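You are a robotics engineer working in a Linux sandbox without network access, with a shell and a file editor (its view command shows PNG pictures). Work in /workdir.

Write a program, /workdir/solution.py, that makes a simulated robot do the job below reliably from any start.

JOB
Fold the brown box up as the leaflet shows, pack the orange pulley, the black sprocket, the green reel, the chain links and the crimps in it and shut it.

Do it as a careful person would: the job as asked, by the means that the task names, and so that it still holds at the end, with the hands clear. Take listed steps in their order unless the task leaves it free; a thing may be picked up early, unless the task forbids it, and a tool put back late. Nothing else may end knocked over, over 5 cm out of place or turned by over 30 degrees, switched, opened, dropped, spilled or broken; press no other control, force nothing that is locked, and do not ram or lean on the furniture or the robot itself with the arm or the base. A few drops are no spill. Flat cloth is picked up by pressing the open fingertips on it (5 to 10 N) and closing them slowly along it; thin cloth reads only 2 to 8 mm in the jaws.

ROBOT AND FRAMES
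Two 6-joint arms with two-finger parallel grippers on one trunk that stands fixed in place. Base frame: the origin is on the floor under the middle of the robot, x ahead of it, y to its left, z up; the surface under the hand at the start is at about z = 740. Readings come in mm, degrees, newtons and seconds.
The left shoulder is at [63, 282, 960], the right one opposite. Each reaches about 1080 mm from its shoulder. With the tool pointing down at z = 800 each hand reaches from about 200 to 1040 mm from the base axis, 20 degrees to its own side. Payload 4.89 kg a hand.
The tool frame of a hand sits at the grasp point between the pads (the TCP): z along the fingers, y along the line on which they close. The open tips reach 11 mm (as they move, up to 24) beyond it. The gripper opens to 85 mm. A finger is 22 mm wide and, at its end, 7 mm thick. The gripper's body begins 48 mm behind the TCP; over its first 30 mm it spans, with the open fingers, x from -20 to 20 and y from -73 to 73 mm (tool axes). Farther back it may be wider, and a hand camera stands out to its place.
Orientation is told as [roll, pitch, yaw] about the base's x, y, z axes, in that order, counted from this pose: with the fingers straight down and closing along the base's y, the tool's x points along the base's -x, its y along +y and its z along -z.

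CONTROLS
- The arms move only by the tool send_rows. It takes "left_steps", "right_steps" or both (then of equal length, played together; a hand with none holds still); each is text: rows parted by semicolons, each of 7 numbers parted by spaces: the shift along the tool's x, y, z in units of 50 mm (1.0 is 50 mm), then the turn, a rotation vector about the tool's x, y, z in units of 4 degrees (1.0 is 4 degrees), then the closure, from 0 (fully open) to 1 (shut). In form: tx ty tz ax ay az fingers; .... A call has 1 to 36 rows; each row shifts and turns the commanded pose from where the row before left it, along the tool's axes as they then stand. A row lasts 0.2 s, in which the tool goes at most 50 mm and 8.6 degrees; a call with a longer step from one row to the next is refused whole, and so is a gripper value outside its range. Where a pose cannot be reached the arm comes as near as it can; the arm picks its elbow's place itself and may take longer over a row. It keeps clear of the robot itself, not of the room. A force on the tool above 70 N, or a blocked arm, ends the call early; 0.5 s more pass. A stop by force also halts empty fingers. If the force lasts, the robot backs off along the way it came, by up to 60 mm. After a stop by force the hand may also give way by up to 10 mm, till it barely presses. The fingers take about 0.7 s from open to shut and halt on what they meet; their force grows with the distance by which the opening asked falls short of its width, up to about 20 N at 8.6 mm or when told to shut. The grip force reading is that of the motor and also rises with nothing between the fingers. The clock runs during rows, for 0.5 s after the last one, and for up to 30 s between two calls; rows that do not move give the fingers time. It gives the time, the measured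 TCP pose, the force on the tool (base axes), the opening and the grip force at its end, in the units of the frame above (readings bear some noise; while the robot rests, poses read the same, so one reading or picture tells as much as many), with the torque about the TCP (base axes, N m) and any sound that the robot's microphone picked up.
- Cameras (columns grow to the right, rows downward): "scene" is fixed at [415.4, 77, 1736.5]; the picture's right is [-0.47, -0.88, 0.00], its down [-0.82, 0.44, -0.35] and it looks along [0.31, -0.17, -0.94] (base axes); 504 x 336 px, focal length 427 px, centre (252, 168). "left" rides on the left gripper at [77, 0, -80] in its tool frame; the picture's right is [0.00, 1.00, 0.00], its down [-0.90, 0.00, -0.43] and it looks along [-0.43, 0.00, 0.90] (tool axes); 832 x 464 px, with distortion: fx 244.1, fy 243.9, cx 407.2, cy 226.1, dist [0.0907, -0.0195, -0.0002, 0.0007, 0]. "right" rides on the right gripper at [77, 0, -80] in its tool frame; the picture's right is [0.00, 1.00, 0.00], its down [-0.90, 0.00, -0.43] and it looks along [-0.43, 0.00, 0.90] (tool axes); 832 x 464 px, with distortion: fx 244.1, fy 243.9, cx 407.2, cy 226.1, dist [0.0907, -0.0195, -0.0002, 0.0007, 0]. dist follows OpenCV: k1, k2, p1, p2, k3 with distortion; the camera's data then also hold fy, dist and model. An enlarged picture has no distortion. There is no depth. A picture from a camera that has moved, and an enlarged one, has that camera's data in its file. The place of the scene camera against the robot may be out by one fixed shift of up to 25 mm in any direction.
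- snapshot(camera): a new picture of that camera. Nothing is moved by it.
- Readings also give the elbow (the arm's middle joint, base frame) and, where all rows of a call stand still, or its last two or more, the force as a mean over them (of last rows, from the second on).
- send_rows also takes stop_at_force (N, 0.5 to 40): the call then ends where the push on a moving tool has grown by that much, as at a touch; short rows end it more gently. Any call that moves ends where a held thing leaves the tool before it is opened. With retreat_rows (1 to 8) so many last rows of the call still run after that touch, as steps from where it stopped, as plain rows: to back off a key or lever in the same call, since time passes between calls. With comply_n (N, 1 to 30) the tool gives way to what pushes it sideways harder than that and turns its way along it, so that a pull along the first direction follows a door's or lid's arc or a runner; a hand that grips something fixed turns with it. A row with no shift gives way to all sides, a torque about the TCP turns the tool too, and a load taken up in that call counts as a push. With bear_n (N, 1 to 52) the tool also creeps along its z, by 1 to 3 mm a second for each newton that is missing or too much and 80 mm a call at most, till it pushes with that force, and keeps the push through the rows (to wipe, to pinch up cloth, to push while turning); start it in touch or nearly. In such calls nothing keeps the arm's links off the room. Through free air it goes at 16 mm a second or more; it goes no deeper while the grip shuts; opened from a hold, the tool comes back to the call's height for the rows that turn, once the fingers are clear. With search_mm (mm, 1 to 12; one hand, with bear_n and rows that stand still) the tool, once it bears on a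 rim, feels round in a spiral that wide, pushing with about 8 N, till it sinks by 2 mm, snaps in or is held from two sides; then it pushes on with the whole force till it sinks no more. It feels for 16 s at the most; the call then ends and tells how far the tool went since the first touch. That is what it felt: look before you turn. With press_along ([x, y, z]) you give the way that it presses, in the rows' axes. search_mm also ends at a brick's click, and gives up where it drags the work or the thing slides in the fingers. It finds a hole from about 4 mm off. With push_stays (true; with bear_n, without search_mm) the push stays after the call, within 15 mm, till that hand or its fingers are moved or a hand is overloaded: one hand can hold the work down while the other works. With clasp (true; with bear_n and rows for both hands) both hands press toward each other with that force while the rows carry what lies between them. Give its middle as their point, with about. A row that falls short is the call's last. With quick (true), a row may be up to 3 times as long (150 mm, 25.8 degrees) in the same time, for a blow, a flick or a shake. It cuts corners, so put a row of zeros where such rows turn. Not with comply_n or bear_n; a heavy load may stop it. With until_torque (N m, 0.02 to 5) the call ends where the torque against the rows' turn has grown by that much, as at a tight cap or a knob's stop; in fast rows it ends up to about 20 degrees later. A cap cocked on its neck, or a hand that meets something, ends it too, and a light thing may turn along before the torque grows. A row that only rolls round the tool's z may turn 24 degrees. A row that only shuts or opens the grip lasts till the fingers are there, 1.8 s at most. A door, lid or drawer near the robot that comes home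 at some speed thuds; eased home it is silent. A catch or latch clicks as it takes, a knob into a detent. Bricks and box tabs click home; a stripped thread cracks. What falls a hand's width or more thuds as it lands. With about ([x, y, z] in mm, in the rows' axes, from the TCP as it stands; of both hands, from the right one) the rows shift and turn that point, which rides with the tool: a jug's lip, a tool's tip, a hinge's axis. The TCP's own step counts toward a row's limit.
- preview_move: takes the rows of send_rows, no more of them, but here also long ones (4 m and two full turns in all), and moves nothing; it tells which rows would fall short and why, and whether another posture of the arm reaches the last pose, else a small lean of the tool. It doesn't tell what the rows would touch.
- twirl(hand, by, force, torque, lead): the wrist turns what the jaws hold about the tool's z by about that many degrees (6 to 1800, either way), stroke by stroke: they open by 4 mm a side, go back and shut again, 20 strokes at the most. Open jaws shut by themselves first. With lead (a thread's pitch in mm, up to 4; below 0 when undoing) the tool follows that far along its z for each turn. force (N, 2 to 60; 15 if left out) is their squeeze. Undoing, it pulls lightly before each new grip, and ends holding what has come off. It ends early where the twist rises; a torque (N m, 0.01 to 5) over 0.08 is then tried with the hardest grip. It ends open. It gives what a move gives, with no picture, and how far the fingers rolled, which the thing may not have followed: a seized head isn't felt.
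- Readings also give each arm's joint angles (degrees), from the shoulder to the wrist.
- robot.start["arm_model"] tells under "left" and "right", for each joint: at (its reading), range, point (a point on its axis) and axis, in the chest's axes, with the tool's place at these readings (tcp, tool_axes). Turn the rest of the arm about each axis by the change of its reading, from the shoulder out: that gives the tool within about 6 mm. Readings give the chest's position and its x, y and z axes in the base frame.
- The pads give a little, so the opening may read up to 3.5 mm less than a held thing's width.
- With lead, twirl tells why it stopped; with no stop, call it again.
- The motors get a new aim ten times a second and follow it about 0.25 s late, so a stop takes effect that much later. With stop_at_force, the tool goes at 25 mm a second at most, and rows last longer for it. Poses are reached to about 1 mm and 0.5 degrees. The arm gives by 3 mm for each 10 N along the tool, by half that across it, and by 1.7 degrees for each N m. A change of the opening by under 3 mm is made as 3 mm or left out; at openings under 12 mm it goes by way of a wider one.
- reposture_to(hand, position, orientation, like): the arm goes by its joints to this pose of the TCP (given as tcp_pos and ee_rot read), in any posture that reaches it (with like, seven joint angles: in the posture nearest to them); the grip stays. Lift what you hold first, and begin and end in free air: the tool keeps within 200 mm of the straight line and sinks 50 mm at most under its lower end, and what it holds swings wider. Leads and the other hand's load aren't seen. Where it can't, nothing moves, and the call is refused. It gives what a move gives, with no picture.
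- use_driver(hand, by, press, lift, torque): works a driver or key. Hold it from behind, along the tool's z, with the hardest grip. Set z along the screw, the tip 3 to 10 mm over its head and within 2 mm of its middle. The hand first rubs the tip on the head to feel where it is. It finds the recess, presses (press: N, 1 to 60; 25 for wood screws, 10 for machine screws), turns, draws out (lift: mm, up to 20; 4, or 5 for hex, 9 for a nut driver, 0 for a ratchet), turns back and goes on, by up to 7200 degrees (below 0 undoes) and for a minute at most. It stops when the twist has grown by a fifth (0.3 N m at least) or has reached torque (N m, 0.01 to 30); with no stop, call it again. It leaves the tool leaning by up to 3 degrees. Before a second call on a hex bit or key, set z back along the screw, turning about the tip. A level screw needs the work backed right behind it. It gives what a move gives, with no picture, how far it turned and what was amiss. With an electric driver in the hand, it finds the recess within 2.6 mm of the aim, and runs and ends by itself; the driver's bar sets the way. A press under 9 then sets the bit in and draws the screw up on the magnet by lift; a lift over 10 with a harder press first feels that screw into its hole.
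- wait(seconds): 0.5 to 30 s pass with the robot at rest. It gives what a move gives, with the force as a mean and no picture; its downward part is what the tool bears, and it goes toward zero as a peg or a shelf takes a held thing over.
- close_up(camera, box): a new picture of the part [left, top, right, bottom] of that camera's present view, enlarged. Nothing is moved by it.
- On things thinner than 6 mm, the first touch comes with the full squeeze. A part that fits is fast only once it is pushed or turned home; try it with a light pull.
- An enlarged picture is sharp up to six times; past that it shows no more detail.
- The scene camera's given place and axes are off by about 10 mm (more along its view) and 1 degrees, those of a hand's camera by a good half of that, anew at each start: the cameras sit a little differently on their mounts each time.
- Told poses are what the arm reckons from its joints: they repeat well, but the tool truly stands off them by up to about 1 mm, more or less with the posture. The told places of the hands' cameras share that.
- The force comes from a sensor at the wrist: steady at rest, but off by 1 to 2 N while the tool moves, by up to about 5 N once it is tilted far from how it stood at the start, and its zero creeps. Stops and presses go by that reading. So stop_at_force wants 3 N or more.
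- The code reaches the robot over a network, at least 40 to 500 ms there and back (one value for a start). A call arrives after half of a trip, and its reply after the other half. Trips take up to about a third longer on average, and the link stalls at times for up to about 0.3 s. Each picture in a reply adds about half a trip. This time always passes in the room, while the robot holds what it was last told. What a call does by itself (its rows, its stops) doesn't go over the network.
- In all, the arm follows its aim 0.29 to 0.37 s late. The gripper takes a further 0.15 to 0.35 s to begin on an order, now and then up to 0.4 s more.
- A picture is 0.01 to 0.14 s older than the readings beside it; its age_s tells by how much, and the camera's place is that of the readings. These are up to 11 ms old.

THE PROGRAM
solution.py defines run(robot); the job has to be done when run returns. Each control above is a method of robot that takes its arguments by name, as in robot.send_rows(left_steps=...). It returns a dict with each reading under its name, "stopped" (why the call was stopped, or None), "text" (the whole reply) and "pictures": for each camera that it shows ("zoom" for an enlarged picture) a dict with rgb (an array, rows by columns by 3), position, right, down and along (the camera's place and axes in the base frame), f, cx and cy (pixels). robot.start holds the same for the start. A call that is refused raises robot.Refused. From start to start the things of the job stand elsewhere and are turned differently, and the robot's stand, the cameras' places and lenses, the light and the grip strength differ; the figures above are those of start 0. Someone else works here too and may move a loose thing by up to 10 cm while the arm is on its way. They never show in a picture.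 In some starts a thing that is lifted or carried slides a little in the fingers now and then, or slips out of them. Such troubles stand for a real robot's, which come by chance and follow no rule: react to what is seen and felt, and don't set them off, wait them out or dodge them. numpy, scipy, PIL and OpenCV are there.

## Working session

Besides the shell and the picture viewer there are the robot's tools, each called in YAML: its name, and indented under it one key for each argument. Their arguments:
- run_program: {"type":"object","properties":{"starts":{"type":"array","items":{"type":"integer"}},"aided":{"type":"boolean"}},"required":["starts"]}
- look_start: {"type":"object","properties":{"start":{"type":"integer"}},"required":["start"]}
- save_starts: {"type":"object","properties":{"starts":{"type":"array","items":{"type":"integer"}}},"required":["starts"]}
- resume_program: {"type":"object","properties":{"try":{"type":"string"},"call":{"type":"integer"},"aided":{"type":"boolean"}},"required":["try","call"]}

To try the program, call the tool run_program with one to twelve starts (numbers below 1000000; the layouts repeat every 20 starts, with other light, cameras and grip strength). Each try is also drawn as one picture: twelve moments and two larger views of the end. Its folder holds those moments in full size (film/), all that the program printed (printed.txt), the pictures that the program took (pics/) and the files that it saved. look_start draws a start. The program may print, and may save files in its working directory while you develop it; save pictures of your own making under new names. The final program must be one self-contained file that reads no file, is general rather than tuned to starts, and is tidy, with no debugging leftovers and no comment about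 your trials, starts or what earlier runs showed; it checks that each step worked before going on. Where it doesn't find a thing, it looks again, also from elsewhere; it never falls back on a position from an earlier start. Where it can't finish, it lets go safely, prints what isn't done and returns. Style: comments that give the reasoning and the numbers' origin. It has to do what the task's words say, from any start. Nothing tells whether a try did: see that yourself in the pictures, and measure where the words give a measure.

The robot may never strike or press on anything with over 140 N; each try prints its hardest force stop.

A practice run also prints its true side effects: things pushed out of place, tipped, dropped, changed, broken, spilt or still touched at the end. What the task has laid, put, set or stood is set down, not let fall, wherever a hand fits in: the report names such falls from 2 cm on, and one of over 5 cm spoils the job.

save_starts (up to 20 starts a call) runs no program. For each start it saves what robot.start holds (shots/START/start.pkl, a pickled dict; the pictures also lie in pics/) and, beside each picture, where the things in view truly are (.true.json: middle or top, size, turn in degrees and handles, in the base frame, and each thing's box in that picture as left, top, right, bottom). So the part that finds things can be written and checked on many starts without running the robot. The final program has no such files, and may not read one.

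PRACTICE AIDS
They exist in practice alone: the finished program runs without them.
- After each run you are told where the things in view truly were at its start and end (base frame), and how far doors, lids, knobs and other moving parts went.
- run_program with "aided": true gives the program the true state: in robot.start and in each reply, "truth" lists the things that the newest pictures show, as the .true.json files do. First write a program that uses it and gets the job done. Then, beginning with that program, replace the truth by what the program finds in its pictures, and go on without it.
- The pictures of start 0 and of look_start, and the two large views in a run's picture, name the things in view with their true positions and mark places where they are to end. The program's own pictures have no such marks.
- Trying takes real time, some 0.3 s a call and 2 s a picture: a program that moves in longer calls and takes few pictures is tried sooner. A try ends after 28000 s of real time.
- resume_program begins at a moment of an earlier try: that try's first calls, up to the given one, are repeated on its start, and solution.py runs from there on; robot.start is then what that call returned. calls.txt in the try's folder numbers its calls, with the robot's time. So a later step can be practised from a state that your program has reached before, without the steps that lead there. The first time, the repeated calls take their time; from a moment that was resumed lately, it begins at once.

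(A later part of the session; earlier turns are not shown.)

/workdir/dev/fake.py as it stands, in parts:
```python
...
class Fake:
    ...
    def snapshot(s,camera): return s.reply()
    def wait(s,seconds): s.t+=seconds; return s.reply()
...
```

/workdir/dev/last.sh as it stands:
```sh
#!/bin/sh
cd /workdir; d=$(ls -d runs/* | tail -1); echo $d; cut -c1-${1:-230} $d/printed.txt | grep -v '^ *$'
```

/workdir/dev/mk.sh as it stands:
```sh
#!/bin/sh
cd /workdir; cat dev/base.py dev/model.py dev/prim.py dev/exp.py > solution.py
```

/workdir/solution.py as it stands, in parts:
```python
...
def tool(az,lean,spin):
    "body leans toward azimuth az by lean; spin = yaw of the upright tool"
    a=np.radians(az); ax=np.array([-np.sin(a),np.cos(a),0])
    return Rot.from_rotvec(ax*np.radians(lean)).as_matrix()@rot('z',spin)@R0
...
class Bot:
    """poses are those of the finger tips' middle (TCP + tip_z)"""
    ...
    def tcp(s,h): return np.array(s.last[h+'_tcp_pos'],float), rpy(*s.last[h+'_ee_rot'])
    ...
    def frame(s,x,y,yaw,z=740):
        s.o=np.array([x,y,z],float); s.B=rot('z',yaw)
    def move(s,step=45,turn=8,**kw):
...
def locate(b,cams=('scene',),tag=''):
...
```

resume_program:
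  try: "032_start2"
  call: 330
  aided: true

```text
start 2: the program ran to its end; ended at 657 s after 17 calls; force stops 0; side effects: none; picture: runs/033_start2/film.png
truly, at the start (base frame, mm): brown box middle [828.0, -193.0, 741.0], turned -176.0 degrees; orange pulley middle [765.0, 170.0, 758.0], turned -90.0 degrees; brown box inside top [828.0, -194.0, 743.0], turned -176.0 degrees; black sprocket middle [805.0, 90.0, 758.0], turned -90.0 degrees; green reel middle [850.0, 170.0, 759.0], turned -90.0 degrees; chain links middle [895.0, 90.0, 759.0], turned -90.0 degrees; crimps middle [940.0, 170.0, 759.0], turned -90.0 degrees; brown box right back ear middle [723.0, -306.0, 741.0], turned to 0.0 degrees (shut 90.0, open 0.0); brown box right side middle [715.0, -201.0, 741.0], turned to 0.0 degrees (shut 90.0, open 0.0); brown box right lid wing middle [742.0, -409.0, 741.0], turned to 0.0 degrees (shut 90.0, open 0.0); brown box right front ear middle [707.0, -94.0, 741.0], turned to -0.0 degrees (shut 90.0, open 0.0); brown box back wall middle [836.0, -298.0, 741.0], turned to -0.0 degrees (shut 90.0, open 0.0); brown box lid middle [844.0, -398.0, 741.0], turned to 0.0 degrees (shut 90.0, open 0.0); brown box front wall middle [820.0, -87.0, 741.0], turned to -0.0 degrees (shut 90.0, open 0.0); brown box wall top middle [817.0, -60.0, 741.0], turned to -0.0 degrees (shut 90.0, open 0.0); brown box inner wall middle [815.0, -33.0, 741.0], turned to 0.0 degrees (shut 90.0, open 0.0)
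truly, at the end (base frame, mm): brown box middle [736.0, -75.0, 742.0], turned -179.0 degrees; orange pulley middle [765.0, 170.0, 758.0], turned -90.0 degrees; brown box inside top [736.0, -77.0, 743.0], turned -179.0 degrees; black sprocket middle [805.0, 90.0, 758.0], turned -90.0 degrees; green reel middle [850.0, 170.0, 759.0], turned -90.0 degrees; chain links middle [895.0, 90.0, 759.0], turned -90.0 degrees; crimps middle [940.0, 170.0, 759.0], turned -90.0 degrees; brown box lid middle [736.0, -80.0, 787.0], turned to 91.4 degrees (shut 90.0, open 0.0); brown box wall top middle [735.0, 3.0, 790.0], turned to 81.0 degrees (shut 90.0, open 0.0); brown box back wall middle [737.0, -156.0, 766.0], turned to 90.6 degrees (shut 90.0, open 0.0); brown box left lid wing middle [821.0, -76.0, 768.0], turned to 87.8 degrees (shut 90.0, open 0.0); brown box right lid wing middle [651.0, -78.0, 768.0], turned to 87.8 degrees (shut 90.0, open 0.0); brown box right back ear middle [675.0, -152.0, 766.0], turned to 93.8 degrees (shut 90.0, open 0.0); brown box lid flap middle [735.0, -8.0, 765.0], turned to 103.0 degrees (shut 90.0, open 0.0); brown box left side middle [825.0, -74.0, 766.0], turned to 89.5 degrees (shut 90.0, open 0.0); brown box right side middle [647.0, -76.0, 766.0], turned to 89.5 degrees (shut 90.0, open 0.0)
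truly, parts that move: brown box right back ear turns from 90 (shut) to 0 (open) degrees: 0 at the start, 0 to 94 on the way, 93.8 at the end; brown box right side turns from 90 (shut) to 0 (open) degrees: 0 at the start, 0 to 89.5 on the way, 89.5 at the end; brown box right lid wing turns from 90 (shut) to 0 (open) degrees: 0 at the start, 0 to 89.4 on the way, 87.8 at the end; brown box right front ear turns from 90 (shut) to 0 (open) degrees: -0 at the start, -0 to 89.6 on the way, 89.6 at the end; brown box back wall turns from 90 (shut) to 0 (open) degrees: -0 at the start, -0 to 90.7 on the way, 90.6 at the end; brown box lid turns from 90 (shut) to 0 (open) degrees: 0 at the start, -1.7 to 91.4 on the way, 91.4 at the end; brown box front wall turns from 90 (shut) to 0 (open) degrees: -0 at the start, -0 to 89.5 on the way, 89.5 at the end; brown box wall top turns from 90 (shut) to 0 (open) degrees: -0 at the start, -0 to 81.2 on the way, 81 at the end
    back wall=91 front wall=90 inner wall=98 L lid wing=88 L side=90 lid=91 lid flap=103 R back ear=94 R front ear=90 R lid wing=88 R side=90 wall top=81 box=(736, -75, 742, 1, 0)
    
    
    
[{'name': 'brown box', 'centre': [736.0, -75.0, 742.0], 'size': [178.0, 163.0, 3.0], 'yaw': -179.0, 'tilt': 0, 'foot_top_z': [740.0, 743.0]}, {'name': 'brown box lid', 'centre': [736.0, -80.0, 787.0], 'moves': 'turns', 'axis': [-1.0, -0.01, 0.0], 'pivot': [737.0, -156.0, 789.0], 'now': 91.4, 'shut_open': [90.0, 0.0]}]
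```

```bash
cd /workdir; dev/last.sh 900
```

```text
runs/033_start2
    back wall=91 front wall=90 inner wall=98 L lid wing=88 L side=90 lid=91 lid flap=103 R back ear=94 R front ear=90 R lid wing=88 R side=90 wall top=81 box=(736, -75, 742, 1, 0)
[{'name': 'brown box', 'centre': [736.0, -75.0, 742.0], 'size': [178.0, 163.0, 3.0], 'yaw': -179.0, 'tilt': 0, 'foot_top_z': [740.0, 743.0]}, {'name': 'brown box lid', 'centre': [736.0, -80.0, 787.0], 'moves': 'turns', 'axis': [-1.0, -0.01, 0.0], 'pivot': [737.0, -156.0, 789.0], 'now': 91.4, 'shut_open': [90.0, 0.0]}]
```

View /workdir/runs/033_start2/film.png

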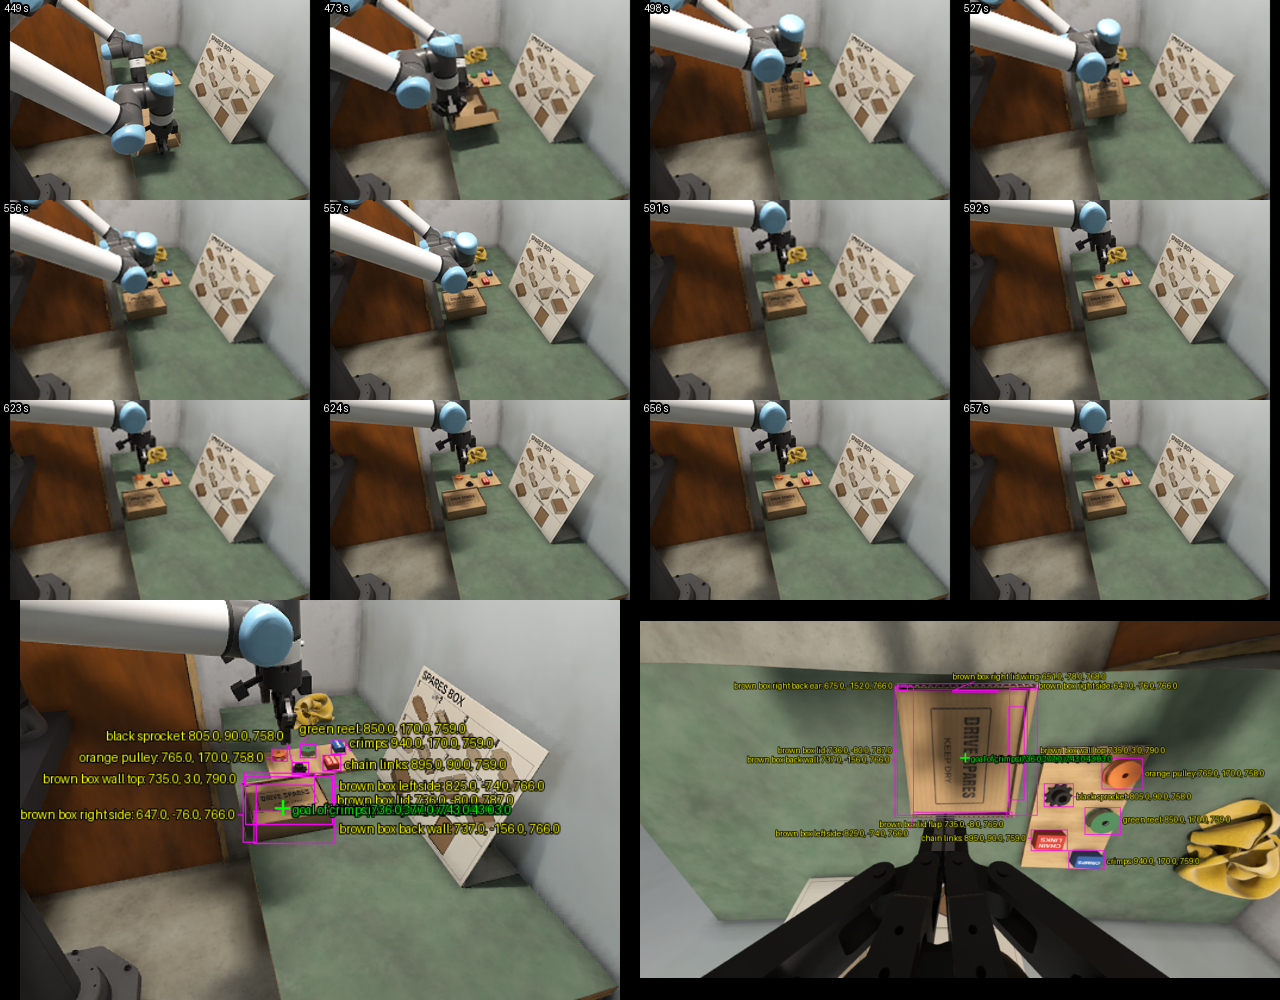

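```bash
cd /workdir; python3 - <<'E'
import pickle,json,numpy as np
for n in range(20):
    s=pickle.load(open(f'shots/{n}/start.pkl','rb'))
    T={t['name']:t for c in('scene','left','right') for t in json.load(open(f'shots/{n}/pics/000_{c}.true.json'))['things']}
    b=T.get('brown box',{}); l=T.get('box leaflet',{})
    print(n,np.round(s['left_tcp_pos']),np.round(s['left_ee_rot']),np.round(s['right_tcp_pos']),np.round(s['right_ee_rot']),b.get('centre'),b.get('yaw'),l.get('centre'),T['orange pulley']['centre'][:2])
print({k:(v if k!='rgb' else v.shape) for k,v in s['pictures']['left'].items()}); print(list(s.keys()))
for k in ('orange pulley','black sprocket','green reel','chain links','crimps'): print(T[k])
E
ls -la --time-style=full-iso runs/03[0-3]*/printed.txt runs/03[0-3]*/solution.py runs/020*/printed.txt runs/020*/pics | awk '{print $7,$9}' | sort | sed -n '1,4p;$p'; tail -1 runs/020*/calls.txt
```

```text
0 [ 477.  295. 1048.] [0. 0. 0.] [ 722. -298.  997.] [ 0. -0.  0.] [753.0, -186.0, 741.0] 174.0 [966.0, -164.0, 885.0] [665.0, 170.0]
1 [ 582.  307. 1035.] [ 0.  0. -0.] [ 522. -204. 1068.] [ 0. -0.  0.] [740.0, -181.0, 741.0] 167.0 None [665.0, 170.0]
2 [ 558.  233. 1053.] [0. 0. 0.] [ 620. -276.  996.] [0. 0. 0.] [828.0, -193.0, 741.0] -176.0 None [765.0, 170.0]
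3 [ 557.  274. 1053.] [0. 0. 0.] [ 690. -210.  987.] [0. 0. 0.] [745.0, -199.0, 741.0] -180.0 None [665.0, 170.0]
4 [ 660.  274. 1077.] [0. 0. 0.] [ 597. -256. 1059.] [0. 0. 0.] [738.0, -177.0, 741.0] 171.0 None [665.0, 170.0]
5 [ 651.  378. 1026.] [-0.  0. -0.] [ 703. -258. 1011.] [0. 0. 0.] [719.0, -168.0, 741.0] 178.0 [971.0, -199.0, 885.0] [665.0, 170.0]
6 [ 560.  345. 1012.] [0. 0. 0.] [ 664. -232. 1027.] [0. 0. 0.] [738.0, -181.0, 741.0] 173.0 None [665.0, 170.0]
7 [596. 345. 994.] [ 0. -0.  0.] [ 593. -225.  999.] [0. 0. 0.] [642.0, -109.0, 741.0] -178.0 None [565.0, 220.0]
8 [629. 314. 974.] [0. 0. 0.] [ 646. -232. 1003.] [0. 0. 0.] [671.0, -188.0, 741.0] 173.0 None [615.0, 170.0]
9 [ 628.  368. 1049.] [0. 0. 0.] [ 545. -130.  991.] [0. 0. 0.] [647.0, -154.0, 741.0] 170.0 None [565.0, 220.0]
10 [ 570.  296. 1012.] [ 0. -0.  0.] [ 632. -300. 1031.] [0. 0. 0.] [714.0, -189.0, 741.0] 161.0 None [665.0, 170.0]
11 [524. 198. 987.] [0. 0. 0.] [ 607. -230. 1044.] [0. 0. 0.] [716.0, -173.0, 741.0] 179.0 None [665.0, 170.0]
12 [ 571.  256. 1077.] [-0.  0.  0.] [ 575. -186. 1060.] [0. 0. 0.] [748.0, -197.0, 741.0] 170.0 None [665.0, 170.0]
13 [ 658.  289. 1049.] [ 0. -0.  0.] [ 710. -329. 1008.] [0. 0. 0.] [661.0, -192.0, 741.0] -173.0 [921.0, -172.0, 885.0] [615.0, 170.0]
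14 [ 670.  376. 1063.] [ 0. -0.  0.] [ 615. -174. 1002.] [0. 0. 0.] [738.0, -91.0, 741.0] 159.0 None [665.0, 270.0]
15 [ 528.  190. 1066.] [ 0. -0. -0.] [ 659. -258. 1024.] [0. 0. 0.] [686.0, -177.0, 741.0] -172.0 None [615.0, 170.0]
16 [ 562.  280. 1051.] [0. 0. 0.] [ 603. -127. 1039.] [0. 0. 0.] [625.0, -151.0, 741.0] -170.0 [875.0, -150.0, 885.0] [565.0, 220.0]
17 [646. 306. 976.] [-0.  0. -0.] [ 663. -263. 1017.] [0. 0. 0.] [713.0, -193.0, 741.0] 169.0 None [665.0, 170.0]
18 [ 523.  319. 1056.] [0. 0. 0.] [ 618. -219.  990.] [0. 0. 0.] [754.0, -194.0, 741.0] -177.0 None [665.0, 170.0]
19 [ 711.  317. 1029.] [ 0. -0.  0.] [ 672. -249. 1039.] [0. 0. 0.] [721.0, -186.0, 741.0] 167.0 None [665.0, 170.0]
{'position': array([ 634.3,  317.6, 1109.1]), 'right': array([-3.e-04,  1.e+00,  0.e+00]), 'down': array([9.019e-01, 3.000e-04, 4.321e-01]), 'along': array([ 4.321e-01,  1.000e-04, -9.019e-01]), 'f': 244.1, 'cx': 407.2, 'cy': 226.1, 'fy': 243.9, 'dist': array([ 0.0907, -0.0195, -0.0002,  0.0007,  0.    ]), 'model': 'radial', 'age_s': 0.048, 'rgb': (464, 832, 3)}
['stopped', 'text', 'time', 'left_tcp_pos', 'left_ee_rot', 'left_wrist_force', 'left_ft_torque', 'left_width', 'left_grasp_force', 'left_joint angles', 'left_elbow', 'right_tcp_pos', 'right_ee_rot', 'right_wrist_force', 'right_ft_torque', 'right_width', 'right_grasp_force', 'right_joint angles', 'right_elbow', 'chest position', 'chest axes', 'pictures', 'arm_model']
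{'name': 'orange pulley', 'centre': [665.0, 170.0, 758.0], 'size': [44.0, 43.0, 16.0], 'yaw': -90.0, 'tilt': 0, 'foot_top_z': [750.0, 766.0], 'box': [697, 134, 750, 172]}
{'name': 'black sprocket', 'centre': [705.0, 90.0, 758.0], 'size': [39.0, 45.0, 17.0], 'yaw': -90.0, 'tilt': 0, 'foot_top_z': [750.0, 767.0], 'box': [622, 167, 661, 198]}
{'name': 'green reel', 'centre': [750.0, 170.0, 759.0], 'size': [44.0, 44.0, 18.0], 'yaw': -90.0, 'tilt': 0, 'foot_top_z': [750.0, 768.0], 'box': [668, 197, 715, 229]}
{'name': 'chain links', 'centre': [795.0, 90.0, 759.0], 'size': [50.0, 34.0, 18.0], 'yaw': -90.0, 'tilt': 0, 'foot_top_z': [750.0, 768.0], 'box': [596, 228, 646, 252]}
{'name': 'crimps', 'centre': [840.0, 170.0, 759.0], 'size': [46.0, 30.0, 18.0], 'yaw': -90.0, 'tilt': 0, 'foot_top_z': [750.0, 768.0], 'box': [639, 254, 688, 275]}
 
 
 
00:00:00.000000000 075_right.json
16:00:11.438965052 runs/033_start2/printed.txt
119 224.4 s snapshot
```

```bash
cd /workdir; cat > dev/exp.py <<'E'
def run(robot):
    b=Bot(robot); log=[]
    def shot(h,tag):
        b.wait(0.5); r=robot.snapshot(camera=h); log.append(dict(tag=tag,hand=h,pic=r['pictures'][h] if 'pictures' in r and r['pictures'] else None,truth=r['truth'],tcp=b.tcp(h))); return r
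    b.frame(0,0,0)
    b.move(right=([640,-230,290],tool(0,0,0),85),left=([560,260,290],tool(0,0,0),85))
    shot('right','survey'); shot('left','survey')
    locate(b,('scene','right'))
    for p,R in (((-10,-68,210),tool(0,0,0)),((0,-140,190),tool(0,0,80)),((0,-40,190),tool(0,0,-80)),((-30,-100,120),tool(180,25,0))):
        b.move(right=(p,R,85),turn=8.5); shot('right','cal')
    b.move(right=((-120,-270,220),tool(0,0,0),85))
    for p,R in (((-70,90,210),tool(135,15,0)),((-50,90,190),tool(135,15,-70)),((-50,60,190),tool(100,30,60)),((-50,110,120),tool(170,25,0))):
        b.move(left=(p,R,85),turn=8.5); shot('left','cal')
    pickle.dump(log,open('log.pkl','wb'))
    print(' '*1500)
E
dev/mk.sh; for s in 2 7 10 13 14 16; do python3 dev/fake.py solution.py $s | grep '!!'; done; rm -f log.pkl
```

```text
(no output)
```

run_program:
  starts: [102,107,110,113,114,120]
  aided: true

```text
start 102: the program ran to its end; ended at 53 s after 32 calls; force stops 0; side effects: none; picture: runs/034_start102/film.png
truly, at the start (base frame, mm): brown box middle [828.0, -193.0, 741.0], turned -176.0 degrees; orange pulley middle [765.0, 170.0, 758.0], turned -90.0 degrees; brown box inside top [828.0, -194.0, 743.0], turned -176.0 degrees; black sprocket middle [805.0, 90.0, 758.0], turned -90.0 degrees; green reel middle [850.0, 170.0, 759.0], turned -90.0 degrees; chain links middle [895.0, 90.0, 759.0], turned -90.0 degrees; crimps middle [940.0, 170.0, 759.0], turned -90.0 degrees; brown box right side middle [715.0, -201.0, 741.0], turned to 0.0 degrees (shut 90.0, open 0.0); brown box right back ear middle [723.0, -306.0, 741.0], turned to 0.0 degrees (shut 90.0, open 0.0); brown box right front ear middle [707.0, -94.0, 741.0], turned to -0.0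 degrees (shut 90.0, open 0.0); brown box right lid wing middle [742.0, -409.0, 741.0], turned to 0.0 degrees (shut 90.0, open 0.0); brown box front wall middle [820.0, -87.0, 741.0], turned to -0.0 degrees (shut 90.0, open 0.0); brown box back wall middle [836.0, -298.0, 741.0], turned to -0.0 degrees (shut 90.0, open 0.0); brown box wall top middle [817.0, -60.0, 741.0], turned to -0.0 degrees (shut 90.0, open 0.0)
truly, at the end (base frame, mm): brown box middle [828.0, -193.0, 741.0], turned -176.0 degrees; orange pulley middle [765.0, 170.0, 758.0], turned -90.0 degrees; brown box inside top [828.0, -194.0, 743.0], turned -176.0 degrees; black sprocket middle [805.0, 90.0, 758.0], turned -90.0 degrees; green reel middle [850.0, 170.0, 759.0], turned -90.0 degrees; chain links middle [895.0, 90.0, 759.0], turned -90.0 degrees; crimps middle [940.0, 170.0, 759.0], turned -90.0 degrees; brown box front wall middle [820.0, -87.0, 741.0], turned to -0.0 degrees (shut 90.0, open 0.0); brown box right front ear middle [707.0, -94.0, 741.0], turned to -0.0 degrees (shut 90.0, open 0.0); brown box wall top middle [817.0, -60.0, 741.0], turned to -0.0 degrees (shut 90.0, open 0.0); brown box inner wall middle [815.0, -33.0, 741.0], turned to 0.0 degrees (shut 90.0, open 0.0); brown box right side middle [715.0, -201.0, 741.0], turned to 0.0 degrees (shut 90.0, open 0.0); brown box left front ear middle [932.0, -77.0, 741.0], turned to -0.0 degrees (shut 90.0, open 0.0); brown box right lid wing middle [742.0, -409.0, 741.0], turned to 0.0 degrees (shut 90.0, open 0.0); brown box left side middle [941.0, -184.0, 741.0], turned to 0.0 degrees (shut 90.0, open 0.0); brown box right back ear middle [723.0, -306.0, 741.0], turned to 0.0 degrees (shut 90.0, open 0.0)
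truly, parts that move: brown box right side turns from 90 (shut) to 0 (open) degrees: 0 at the start, 0 to 0 on the way, 0 at the end; brown box right back ear turns from 90 (shut) to 0 (open) degrees: 0 at the start, 0 to 0 on the way, 0 at the end; brown box right front ear turns from 90 (shut) to 0 (open) degrees: -0 at the start, -0 to -0 on the way, -0 at the end; brown box right lid wing turns from 90 (shut) to 0 (open) degrees: 0 at the start, 0 to 0 on the way, 0 at the end; brown box front wall turns from 90 (shut) to 0 (open) degrees: -0 at the start, -0 to -0 on the way, -0 at the end; brown box back wall turns from 90 (shut) to 0 (open) degrees: -0 at the start, -0 to -0 on the way, -0 at the end; brown box wall top turns from 90 (shut) to 0 (open) degrees: -0 at the start, -0 to -0 on the way, -0 at the end; brown box lid turns from 90 (shut) to 0 (open) degrees: 0 at the start, 0 to 0 on the way, 0 at the end
    box=(828, -193, 741, 4, 0)

start 107: the program ran to its end; ended at 41 s after 32 calls; force stops 0; side effects: none; picture: runs/034_start107/film.png
truly, at the start (base frame, mm): brown box middle [642.0, -109.0, 741.0], turned -178.0 degrees; orange pulley middle [565.0, 220.0, 758.0], turned -90.0 degrees; brown box inside top [642.0, -111.0, 743.0], turned -178.0 degrees; black sprocket middle [605.0, 140.0, 758.0], turned -90.0 degrees; green reel middle [650.0, 220.0, 759.0], turned -90.0 degrees; chain links middle [695.0, 140.0, 759.0], turned -90.0 degrees; crimps middle [740.0, 220.0, 759.0], turned -90.0 degrees; brown box back wall middle [646.0, -215.0, 741.0], turned to -0.0 degrees (shut 90.0, open 0.0); brown box right back ear middle [533.0, -219.0, 741.0], turned to 0.0 degrees (shut 90.0, open 0.0); brown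 box right side middle [529.0, -114.0, 741.0], turned to 0.0 degrees (shut 90.0, open 0.0); brown box lid middle [650.0, -315.0, 741.0], turned to 0.0 degrees (shut 90.0, open 0.0); brown box left back ear middle [759.0, -210.0, 741.0], turned to 0.0 degrees (shut 90.0, open 0.0); brown box right lid wing middle [547.0, -322.0, 741.0], turned to 0.0 degrees (shut 90.0, open 0.0); brown box left side middle [755.0, -105.0, 741.0], turned to 0.0 degrees (shut 90.0, open 0.0); box leaflet middle [869.0, -88.0, 885.0], turned -90.0 degrees; brown box left lid wing middle [753.0, -314.0, 741.0], turned to 0.0 degrees (shut 90.0, open 0.0)
truly, at the end (base frame, mm): brown box middle [642.0, -109.0, 741.0], turned -178.0 degrees; orange pulley middle [565.0, 220.0, 758.0], turned -90.0 degrees; brown box inside top [642.0, -111.0, 743.0], turned -178.0 degrees; black sprocket middle [605.0, 140.0, 758.0], turned -90.0 degrees; green reel middle [650.0, 220.0, 759.0], turned -90.0 degrees; chain links middle [695.0, 140.0, 759.0], turned -90.0 degrees; crimps middle [740.0, 220.0, 759.0], turned -90.0 degrees; brown box front wall middle [638.0, -3.0, 741.0], turned to -0.0 degrees (shut 90.0, open 0.0); brown box right front ear middle [525.0, -6.0, 741.0], turned to -0.0 degrees (shut 90.0, open 0.0); brown box wall top middle [636.0, 24.0, 741.0], turned to -0.0 degrees (shut 90.0, open 0.0); brown box inner wall middle [635.0, 51.0, 741.0], turned to 0.0 degrees (shut 90.0, open 0.0); brown box right side middle [529.0, -114.0, 741.0], turned to 0.0 degrees (shut 90.0, open 0.0); brown box left front ear middle [750.0, 3.0, 741.0], turned to -0.0 degrees (shut 90.0, open 0.0); goods board middle [650.0, 180.0, 745.0], turned -90.0 degrees; brown box left side middle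 [755.0, -105.0, 741.0], turned to 0.0 degrees (shut 90.0, open 0.0); brown box right lid wing middle [547.0, -322.0, 741.0], turned to 0.0 degrees (shut 90.0, open 0.0)
truly, parts that move: brown box back wall turns from 90 (shut) to 0 (open) degrees: -0 at the start, -0 to -0 on the way, -0 at the end; brown box right back ear turns from 90 (shut) to 0 (open) degrees: 0 at the start, 0 to 0 on the way, 0 at the end; brown box right side turns from 90 (shut) to 0 (open) degrees: 0 at the start, 0 to 0 on the way, 0 at the end; brown box lid turns from 90 (shut) to 0 (open) degrees: 0 at the start, 0 to 0 on the way, 0 at the end; brown box left back ear turns from 90 (shut) to 0 (open) degrees: 0 at the start, 0 to 0 on the way, 0 at the end; brown box right lid wing turns from 90 (shut) to 0 (open) degrees: 0 at the start, 0 to 0 on the way, 0 at the end; brown box left side turns from 90 (shut) to 0 (open) degrees: 0 at the start, 0 to 0 on the way, 0 at the end; brown box left lid wing turns from 90 (shut) to 0 (open) degrees: 0 at the start, 0 to 0 on the way, 0 at the end
    box=(642, -109, 741, 2, 0)

start 110: the program ran to its end; ended at 46 s after 32 calls; force stops 0; side effects: none; picture: runs/034_start110/film.png
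truly, at the start (base frame, mm): brown box middle [714.0, -189.0, 741.0], turned 161.0 degrees; orange pulley middle [665.0, 170.0, 758.0], turned -90.0 degrees; brown box inside top [713.0, -191.0, 743.0], turned 161.0 degrees; black sprocket middle [705.0, 90.0, 758.0], turned -90.0 degrees; green reel middle [750.0, 170.0, 759.0], turned -90.0 degrees; chain links middle [795.0, 90.0, 759.0], turned -90.0 degrees; crimps middle [840.0, 170.0, 759.0], turned -90.0 degrees; brown box right back ear middle [572.0, -251.0, 741.0], turned to 0.0 degrees (shut 90.0, open 0.0); duster middle [824.0, 429.0, 760.0], its own corners [[754.0, 343.0, 741.0], [852.0, 386.0, 741.0], [919.0, 548.0, 758.0], [801.0, 362.0, 798.0]], 27% lying open; brown box right side middle [607.0, -151.0, 741.0], turned to 0.0 degrees (shut 90.0, open 0.0); brown box back wall middle [678.0, -289.0, 741.0], turned to -0.0 degrees (shut 90.0, open 0.0); brown box right lid wing middle [547.0, -352.0, 741.0], turned to 0.0 degrees (shut 90.0, open 0.0); brown box lid middle [645.0, -384.0, 741.0], turned to 0.0 degrees (shut 90.0, open 0.0); brown box right front ear middle [643.0, -50.0, 741.0], turned to -0.0 degrees (shut 90.0, open 0.0); brown box left back ear middle [785.0, -326.0, 741.0], turned to 0.0 degrees (shut 90.0, open 0.0); brown box front wall middle [749.0, -89.0, 741.0], turned to -0.0 degrees (shut 90.0, open 0.0)
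truly, at the end (base frame, mm): brown box middle [714.0, -189.0, 741.0], turned 161.0 degrees; orange pulley middle [665.0, 170.0, 758.0], turned -90.0 degrees; brown box inside top [713.0, -191.0, 743.0], turned 161.0 degrees; black sprocket middle [705.0, 90.0, 758.0], turned -90.0 degrees; green reel middle [750.0, 170.0, 759.0], turned -90.0 degrees; chain links middle [795.0, 90.0, 759.0], turned -90.0 degrees; crimps middle [840.0, 170.0, 759.0], turned -90.0 degrees; brown box front wall middle [749.0, -89.0, 741.0], turned to -0.0 degrees (shut 90.0, open 0.0); brown box wall top middle [758.0, -63.0, 741.0], turned to -0.0 degrees (shut 90.0, open 0.0); brown box right front ear middle [643.0, -50.0, 741.0], turned to -0.0 degrees (shut 90.0, open 0.0); brown box inner wall middle [767.0, -38.0, 741.0], turned to 0.0 degrees (shut 90.0, open 0.0); brown box right side middle [607.0, -151.0, 741.0], turned to 0.0 degrees (shut 90.0, open 0.0); brown box left front ear middle [856.0, -125.0, 741.0], turned to -0.0 degrees (shut 90.0, open 0.0); goods board middle [750.0, 130.0, 745.0], turned -90.0 degrees; brown box left side middle [820.0, -227.0, 741.0], turned to 0.0 degrees (shut 90.0, open 0.0); brown box right lid wing middle [547.0, -352.0, 741.0], turned to 0.0 degrees (shut 90.0, open 0.0)
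truly, parts that move: brown box right back ear turns from 90 (shut) to 0 (open) degrees: 0 at the start, 0 to 0 on the way, 0 at the end; brown box right side turns from 90 (shut) to 0 (open) degrees: 0 at the start, 0 to 0 on the way, 0 at the end; brown box back wall turns from 90 (shut) to 0 (open) degrees: -0 at the start, -0 to -0 on the way, -0 at the end; brown box right lid wing turns from 90 (shut) to 0 (open) degrees: 0 at the start, 0 to 0 on the way, 0 at the end; brown box lid turns from 90 (shut) to 0 (open) degrees: 0 at the start, 0 to 0 on the way, 0 at the end; brown box right front ear turns from 90 (shut) to 0 (open) degrees: -0 at the start, -0 to -0 on the way, -0 at the end; brown box left back ear turns from 90 (shut) to 0 (open) degrees: 0 at the start, 0 to 0 on the way, 0 at the end; brown box front wall turns from 90 (shut) to 0 (open) degrees: -0 at the start, -0 to -0 on the way, -0 at the end
    box=(714, -189, 741, -19, 0)

start 113: the program ran to its end; ended at 46 s after 32 calls; force stops 0; side effects: none; picture: runs/034_start113/film.png
truly, at the start (base frame, mm): brown box middle [661.0, -192.0, 741.0], turned -173.0 degrees; orange pulley middle [615.0, 170.0, 758.0], turned -90.0 degrees; brown box inside top [661.0, -194.0, 743.0], turned -173.0 degrees; black sprocket middle [655.0, 90.0, 758.0], turned -90.0 degrees; green reel middle [700.0, 170.0, 759.0], turned -90.0 degrees; chain links middle [745.0, 90.0, 759.0], turned -90.0 degrees; crimps middle [790.0, 170.0, 759.0], turned -90.0 degrees; brown box back wall middle [674.0, -297.0, 741.0], turned to -0.0 degrees (shut 90.0, open 0.0); brown box left back ear middle [786.0, -284.0, 741.0], turned to 0.0 degrees (shut 90.0, open 0.0); brown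 box lid middle [685.0, -397.0, 741.0], turned to 0.0 degrees (shut 90.0, open 0.0); brown box right back ear middle [561.0, -310.0, 741.0], turned to 0.0 degrees (shut 90.0, open 0.0); brown box left side middle [774.0, -179.0, 741.0], turned to 0.0 degrees (shut 90.0, open 0.0); brown box right side middle [549.0, -206.0, 741.0], turned to 0.0 degrees (shut 90.0, open 0.0); brown box left lid wing middle [788.0, -388.0, 741.0], turned to 0.0 degrees (shut 90.0, open 0.0); brown box right lid wing middle [584.0, -412.0, 741.0], turned to 0.0 degrees (shut 90.0, open 0.0); box leaflet middle [921.0, -172.0, 885.0], turned -89.0 degrees
truly, at the end (base frame, mm): brown box middle [661.0, -192.0, 741.0], turned -173.0 degrees; orange pulley middle [615.0, 170.0, 758.0], turned -90.0 degrees; brown box inside top [661.0, -194.0, 743.0], turned -173.0 degrees; black sprocket middle [655.0, 90.0, 758.0], turned -90.0 degrees; green reel middle [700.0, 170.0, 759.0], turned -90.0 degrees; chain links middle [745.0, 90.0, 759.0], turned -90.0 degrees; crimps middle [790.0, 170.0, 759.0], turned -90.0 degrees; brown box front wall middle [649.0, -87.0, 741.0], turned to -0.0 degrees (shut 90.0, open 0.0); brown box wall top middle [646.0, -60.0, 741.0], turned to -0.0 degrees (shut 90.0, open 0.0); brown box right front ear middle [536.0, -99.0, 741.0], turned to -0.0 degrees (shut 90.0, open 0.0); brown box inner wall middle [642.0, -33.0, 741.0], turned to 0.0 degrees (shut 90.0, open 0.0); brown box right side middle [549.0, -206.0, 741.0], turned to 0.0 degrees (shut 90.0, open 0.0); brown box left front ear middle [761.0, -72.0, 741.0], turned to -0.0 degrees (shut 90.0, open 0.0); brown box right lid wing middle [584.0, -412.0, 741.0], turned to 0.0 degrees (shut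 90.0, open 0.0); brown box left side middle [774.0, -179.0, 741.0], turned to 0.0 degrees (shut 90.0, open 0.0); brown box back wall middle [674.0, -297.0, 741.0], turned to -0.0 degrees (shut 90.0, open 0.0)
truly, parts that move: brown box back wall turns from 90 (shut) to 0 (open) degrees: -0 at the start, -0 to -0 on the way, -0 at the end; brown box left back ear turns from 90 (shut) to 0 (open) degrees: 0 at the start, 0 to 0 on the way, 0 at the end; brown box lid turns from 90 (shut) to 0 (open) degrees: 0 at the start, 0 to 0 on the way, 0 at the end; brown box right back ear turns from 90 (shut) to 0 (open) degrees: 0 at the start, 0 to 0 on the way, 0 at the end; brown box left side turns from 90 (shut) to 0 (open) degrees: 0 at the start, 0 to 0 on the way, 0 at the end; brown box right side turns from 90 (shut) to 0 (open) degrees: 0 at the start, 0 to 0 on the way, 0 at the end; brown box left lid wing turns from 90 (shut) to 0 (open) degrees: 0 at the start, 0 to 0 on the way, 0 at the end; brown box right lid wing turns from 90 (shut) to 0 (open) degrees: 0 at the start, 0 to 0 on the way, 0 at the end
    box=(661, -192, 741, 7, 0)

start 114: the program ran to its end; ended at 37 s after 32 calls; force stops 0; side effects: none; picture: runs/034_start114/film.png
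truly, at the start (base frame, mm): brown box middle [738.0, -91.0, 741.0], turned 159.0 degrees; orange pulley middle [665.0, 270.0, 758.0], turned -90.0 degrees; brown box inside top [738.0, -92.0, 743.0], turned 159.0 degrees; black sprocket middle [705.0, 190.0, 758.0], turned -90.0 degrees; green reel middle [750.0, 270.0, 759.0], turned -90.0 degrees; chain links middle [795.0, 190.0, 759.0], turned -90.0 degrees; crimps middle [840.0, 270.0, 759.0], turned -90.0 degrees; brown box right back ear middle [595.0, -148.0, 741.0], turned to 0.0 degrees (shut 90.0, open 0.0); brown box right side middle [633.0, -50.0, 741.0], turned to 0.0 degrees (shut 90.0, open 0.0); goods board middle [750.0, 230.0, 745.0], turned -90.0 degrees; brown box right lid wing middle [567.0, -249.0, 741.0], turned to 0.0 degrees (shut 90.0, open 0.0); brown box back wall middle [700.0, -189.0, 741.0], turned to -0.0 degrees (shut 90.0, open 0.0); duster middle [824.0, 529.0, 760.0], its own corners [[754.0, 443.0, 741.0], [852.0, 486.0, 741.0], [919.0, 648.0, 758.0], [801.0, 462.0, 798.0]], 27% lying open; brown box right front ear middle [672.0, 50.0, 741.0], turned to -0.0 degrees (shut 90.0, open 0.0); brown box lid middle [664.0, -283.0, 741.0], turned to 0.0 degrees (shut 90.0, open 0.0); brown box front wall middle [776.0, 8.0, 741.0], turned to -0.0 degrees (shut 90.0, open 0.0)
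truly, at the end (base frame, mm): brown box middle [738.0, -91.0, 741.0], turned 159.0 degrees; brown box inside top [738.0, -92.0, 743.0], turned 159.0 degrees; black sprocket middle [705.0, 190.0, 758.0], turned -90.0 degrees; chain links middle [795.0, 190.0, 759.0], turned -90.0 degrees; crimps middle [840.0, 270.0, 759.0], turned -90.0 degrees; brown box front wall middle [776.0, 8.0, 741.0], turned to -0.0 degrees (shut 90.0, open 0.0); brown box wall top middle [786.0, 34.0, 741.0], turned to -0.0 degrees (shut 90.0, open 0.0); brown box right front ear middle [672.0, 50.0, 741.0], turned to -0.0 degrees (shut 90.0, open 0.0); brown box inner wall middle [796.0, 59.0, 741.0], turned to 0.0 degrees (shut 90.0, open 0.0); brown box right side middle [633.0, -50.0, 741.0], turned to 0.0 degrees (shut 90.0, open 0.0); brown box left front ear middle [883.0, -31.0, 741.0], turned to -0.0 degrees (shut 90.0, open 0.0); goods board middle [750.0, 230.0, 745.0], turned -90.0 degrees; brown box right lid wing middle [567.0, -249.0, 741.0], turned to 0.0 degrees (shut 90.0, open 0.0); brown box left side middle [844.0, -131.0, 741.0], turned to 0.0 degrees (shut 90.0, open 0.0); brown box back wall middle [700.0, -189.0, 741.0], turned to -0.0 degrees (shut 90.0, open 0.0); brown box right back ear middle [595.0, -148.0, 741.0], turned to 0.0 degrees (shut 90.0, open 0.0)
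truly, parts that move: brown box right back ear turns from 90 (shut) to 0 (open) degrees: 0 at the start, 0 to 0 on the way, 0 at the end; brown box right side turns from 90 (shut) to 0 (open) degrees: 0 at the start, 0 to 0 on the way, 0 at the end; brown box right lid wing turns from 90 (shut) to 0 (open) degrees: 0 at the start, 0 to 0 on the way, 0 at the end; brown box back wall turns from 90 (shut) to 0 (open) degrees: -0 at the start, -0 to -0 on the way, -0 at the end; brown box right front ear turns from 90 (shut) to 0 (open) degrees: -0 at the start, -0 to -0 on the way, -0 at the end; brown box lid turns from 90 (shut) to 0 (open) degrees: 0 at the start, 0 to 0 on the way, 0 at the end; brown box front wall turns from 90 (shut) to 0 (open) degrees: -0 at the start, -0 to -0 on the way, -0 at the end; brown box lid flap turns from 90 (shut) to 0 (open) degrees: 0 at the start, 0 to 0 on the way, 0 at the end
    box=(738, -91, 741, -21, 0)

start 120: the program ran to its end; ended at 46 s after 32 calls; force stops 0; side effects: none; picture: runs/034_start120/film.png
truly, at the start (base frame, mm): brown box middle [753.0, -186.0, 741.0], turned 174.0 degrees; orange pulley middle [665.0, 170.0, 758.0], turned -90.0 degrees; brown box inside top [752.0, -187.0, 743.0], turned 174.0 degrees; black sprocket middle [705.0, 90.0, 758.0], turned -90.0 degrees; green reel middle [750.0, 170.0, 759.0], turned -90.0 degrees; chain links middle [795.0, 90.0, 759.0], turned -90.0 degrees; crimps middle [840.0, 170.0, 759.0], turned -90.0 degrees; brown box right back ear middle [629.0, -278.0, 741.0], turned to 0.0 degrees (shut 90.0, open 0.0); brown box back wall middle [741.0, -291.0, 741.0], turned to -0.0 degrees (shut 90.0, open 0.0); brown box right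 side middle [640.0, -173.0, 741.0], turned to 0.0 degrees (shut 90.0, open 0.0); brown box right lid wing middle [628.0, -383.0, 741.0], turned to 0.0 degrees (shut 90.0, open 0.0); brown box lid middle [731.0, -391.0, 741.0], turned to 0.0 degrees (shut 90.0, open 0.0); brown box right front ear middle [652.0, -67.0, 741.0], turned to -0.0 degrees (shut 90.0, open 0.0); brown box left back ear middle [854.0, -302.0, 741.0], turned to 0.0 degrees (shut 90.0, open 0.0); brown box front wall middle [764.0, -80.0, 741.0], turned to -0.0 degrees (shut 90.0, open 0.0); brown box left side middle [865.0, -198.0, 741.0], turned to 0.0 degrees (shut 90.0, open 0.0)
truly, at the end (base frame, mm): brown box middle [753.0, -186.0, 741.0], turned 174.0 degrees; orange pulley middle [665.0, 170.0, 758.0], turned -90.0 degrees; brown box inside top [752.0, -187.0, 743.0], turned 174.0 degrees; black sprocket middle [705.0, 90.0, 758.0], turned -90.0 degrees; green reel middle [750.0, 170.0, 759.0], turned -90.0 degrees; chain links middle [795.0, 90.0, 759.0], turned -90.0 degrees; crimps middle [840.0, 170.0, 759.0], turned -90.0 degrees; brown box front wall middle [764.0, -80.0, 741.0], turned to -0.0 degrees (shut 90.0, open 0.0); brown box right front ear middle [652.0, -67.0, 741.0], turned to -0.0 degrees (shut 90.0, open 0.0); brown box wall top middle [767.0, -53.0, 741.0], turned to -0.0 degrees (shut 90.0, open 0.0); brown box inner wall middle [770.0, -26.0, 741.0], turned to 0.0 degrees (shut 90.0, open 0.0); brown box right side middle [640.0, -173.0, 741.0], turned to 0.0 degrees (shut 90.0, open 0.0); brown box left front ear middle [876.0, -91.0, 741.0], turned to -0.0 degrees (shut 90.0, open 0.0); brown box right lid wing middle [628.0, -383.0, 741.0], turned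 to 0.0 degrees (shut 90.0, open 0.0); brown box left side middle [865.0, -198.0, 741.0], turned to 0.0 degrees (shut 90.0, open 0.0); goods board middle [750.0, 130.0, 745.0], turned -90.0 degrees
truly, parts that move: brown box right back ear turns from 90 (shut) to 0 (open) degrees: 0 at the start, 0 to 0 on the way, 0 at the end; brown box back wall turns from 90 (shut) to 0 (open) degrees: -0 at the start, -0 to -0 on the way, -0 at the end; brown box right side turns from 90 (shut) to 0 (open) degrees: 0 at the start, 0 to 0 on the way, 0 at the end; brown box right lid wing turns from 90 (shut) to 0 (open) degrees: 0 at the start, 0 to 0 on the way, 0 at the end; brown box lid turns from 90 (shut) to 0 (open) degrees: 0 at the start, 0 to 0 on the way, 0 at the end; brown box right front ear turns from 90 (shut) to 0 (open) degrees: -0 at the start, -0 to -0 on the way, -0 at the end; brown box left back ear turns from 90 (shut) to 0 (open) degrees: 0 at the start, 0 to 0 on the way, 0 at the end; brown box front wall turns from 90 (shut) to 0 (open) degrees: -0 at the start, -0 to -0 on the way, -0 at the end
    box=(753, -186, 741, -6, 0)
```

```bash
cd /workdir; ls runs | tail -6; ls runs/*start102 runs/*start102/pics | head -30
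```

```text
034_start102
034_start107
034_start110
034_start113
034_start114
034_start120
runs/034_start102:
calls.txt
film
film.png
log.pkl
pics
printed.txt
solution.py

runs/034_start102/pics:
000_left.json
000_left.png
000_right.json
000_right.png
000_scene.json
000_scene.png
003_right.json
003_right.png
006_left.json
006_left.png
007_scene.json
007_scene.png
008_right.json
008_right.png
011_right.json
011_right.png
015_right.json
015_right.png
019_right.json
019_right.png
```

```bash
cd /workdir; python3 - <<'E'
import pickle,cv2,numpy as np
ims=[]
for s,idx in ((102,range(10)),(107,(0,3)),(110,(0,)),(113,(0,)),(114,(0,)),(120,(0,))):
    L=pickle.load(open(f'runs/034_start{s}/log.pkl','rb'))
    for i in idx: ims.append(cv2.resize(L[i]['pic']['rgb'],(416,232),interpolation=cv2.INTER_AREA))
M=np.vstack([np.hstack(ims[i:i+4]) for i in range(0,16,4)])
cv2.imwrite('pics/m.png',M[...,::-1])
E
```

```text
(no output)
```

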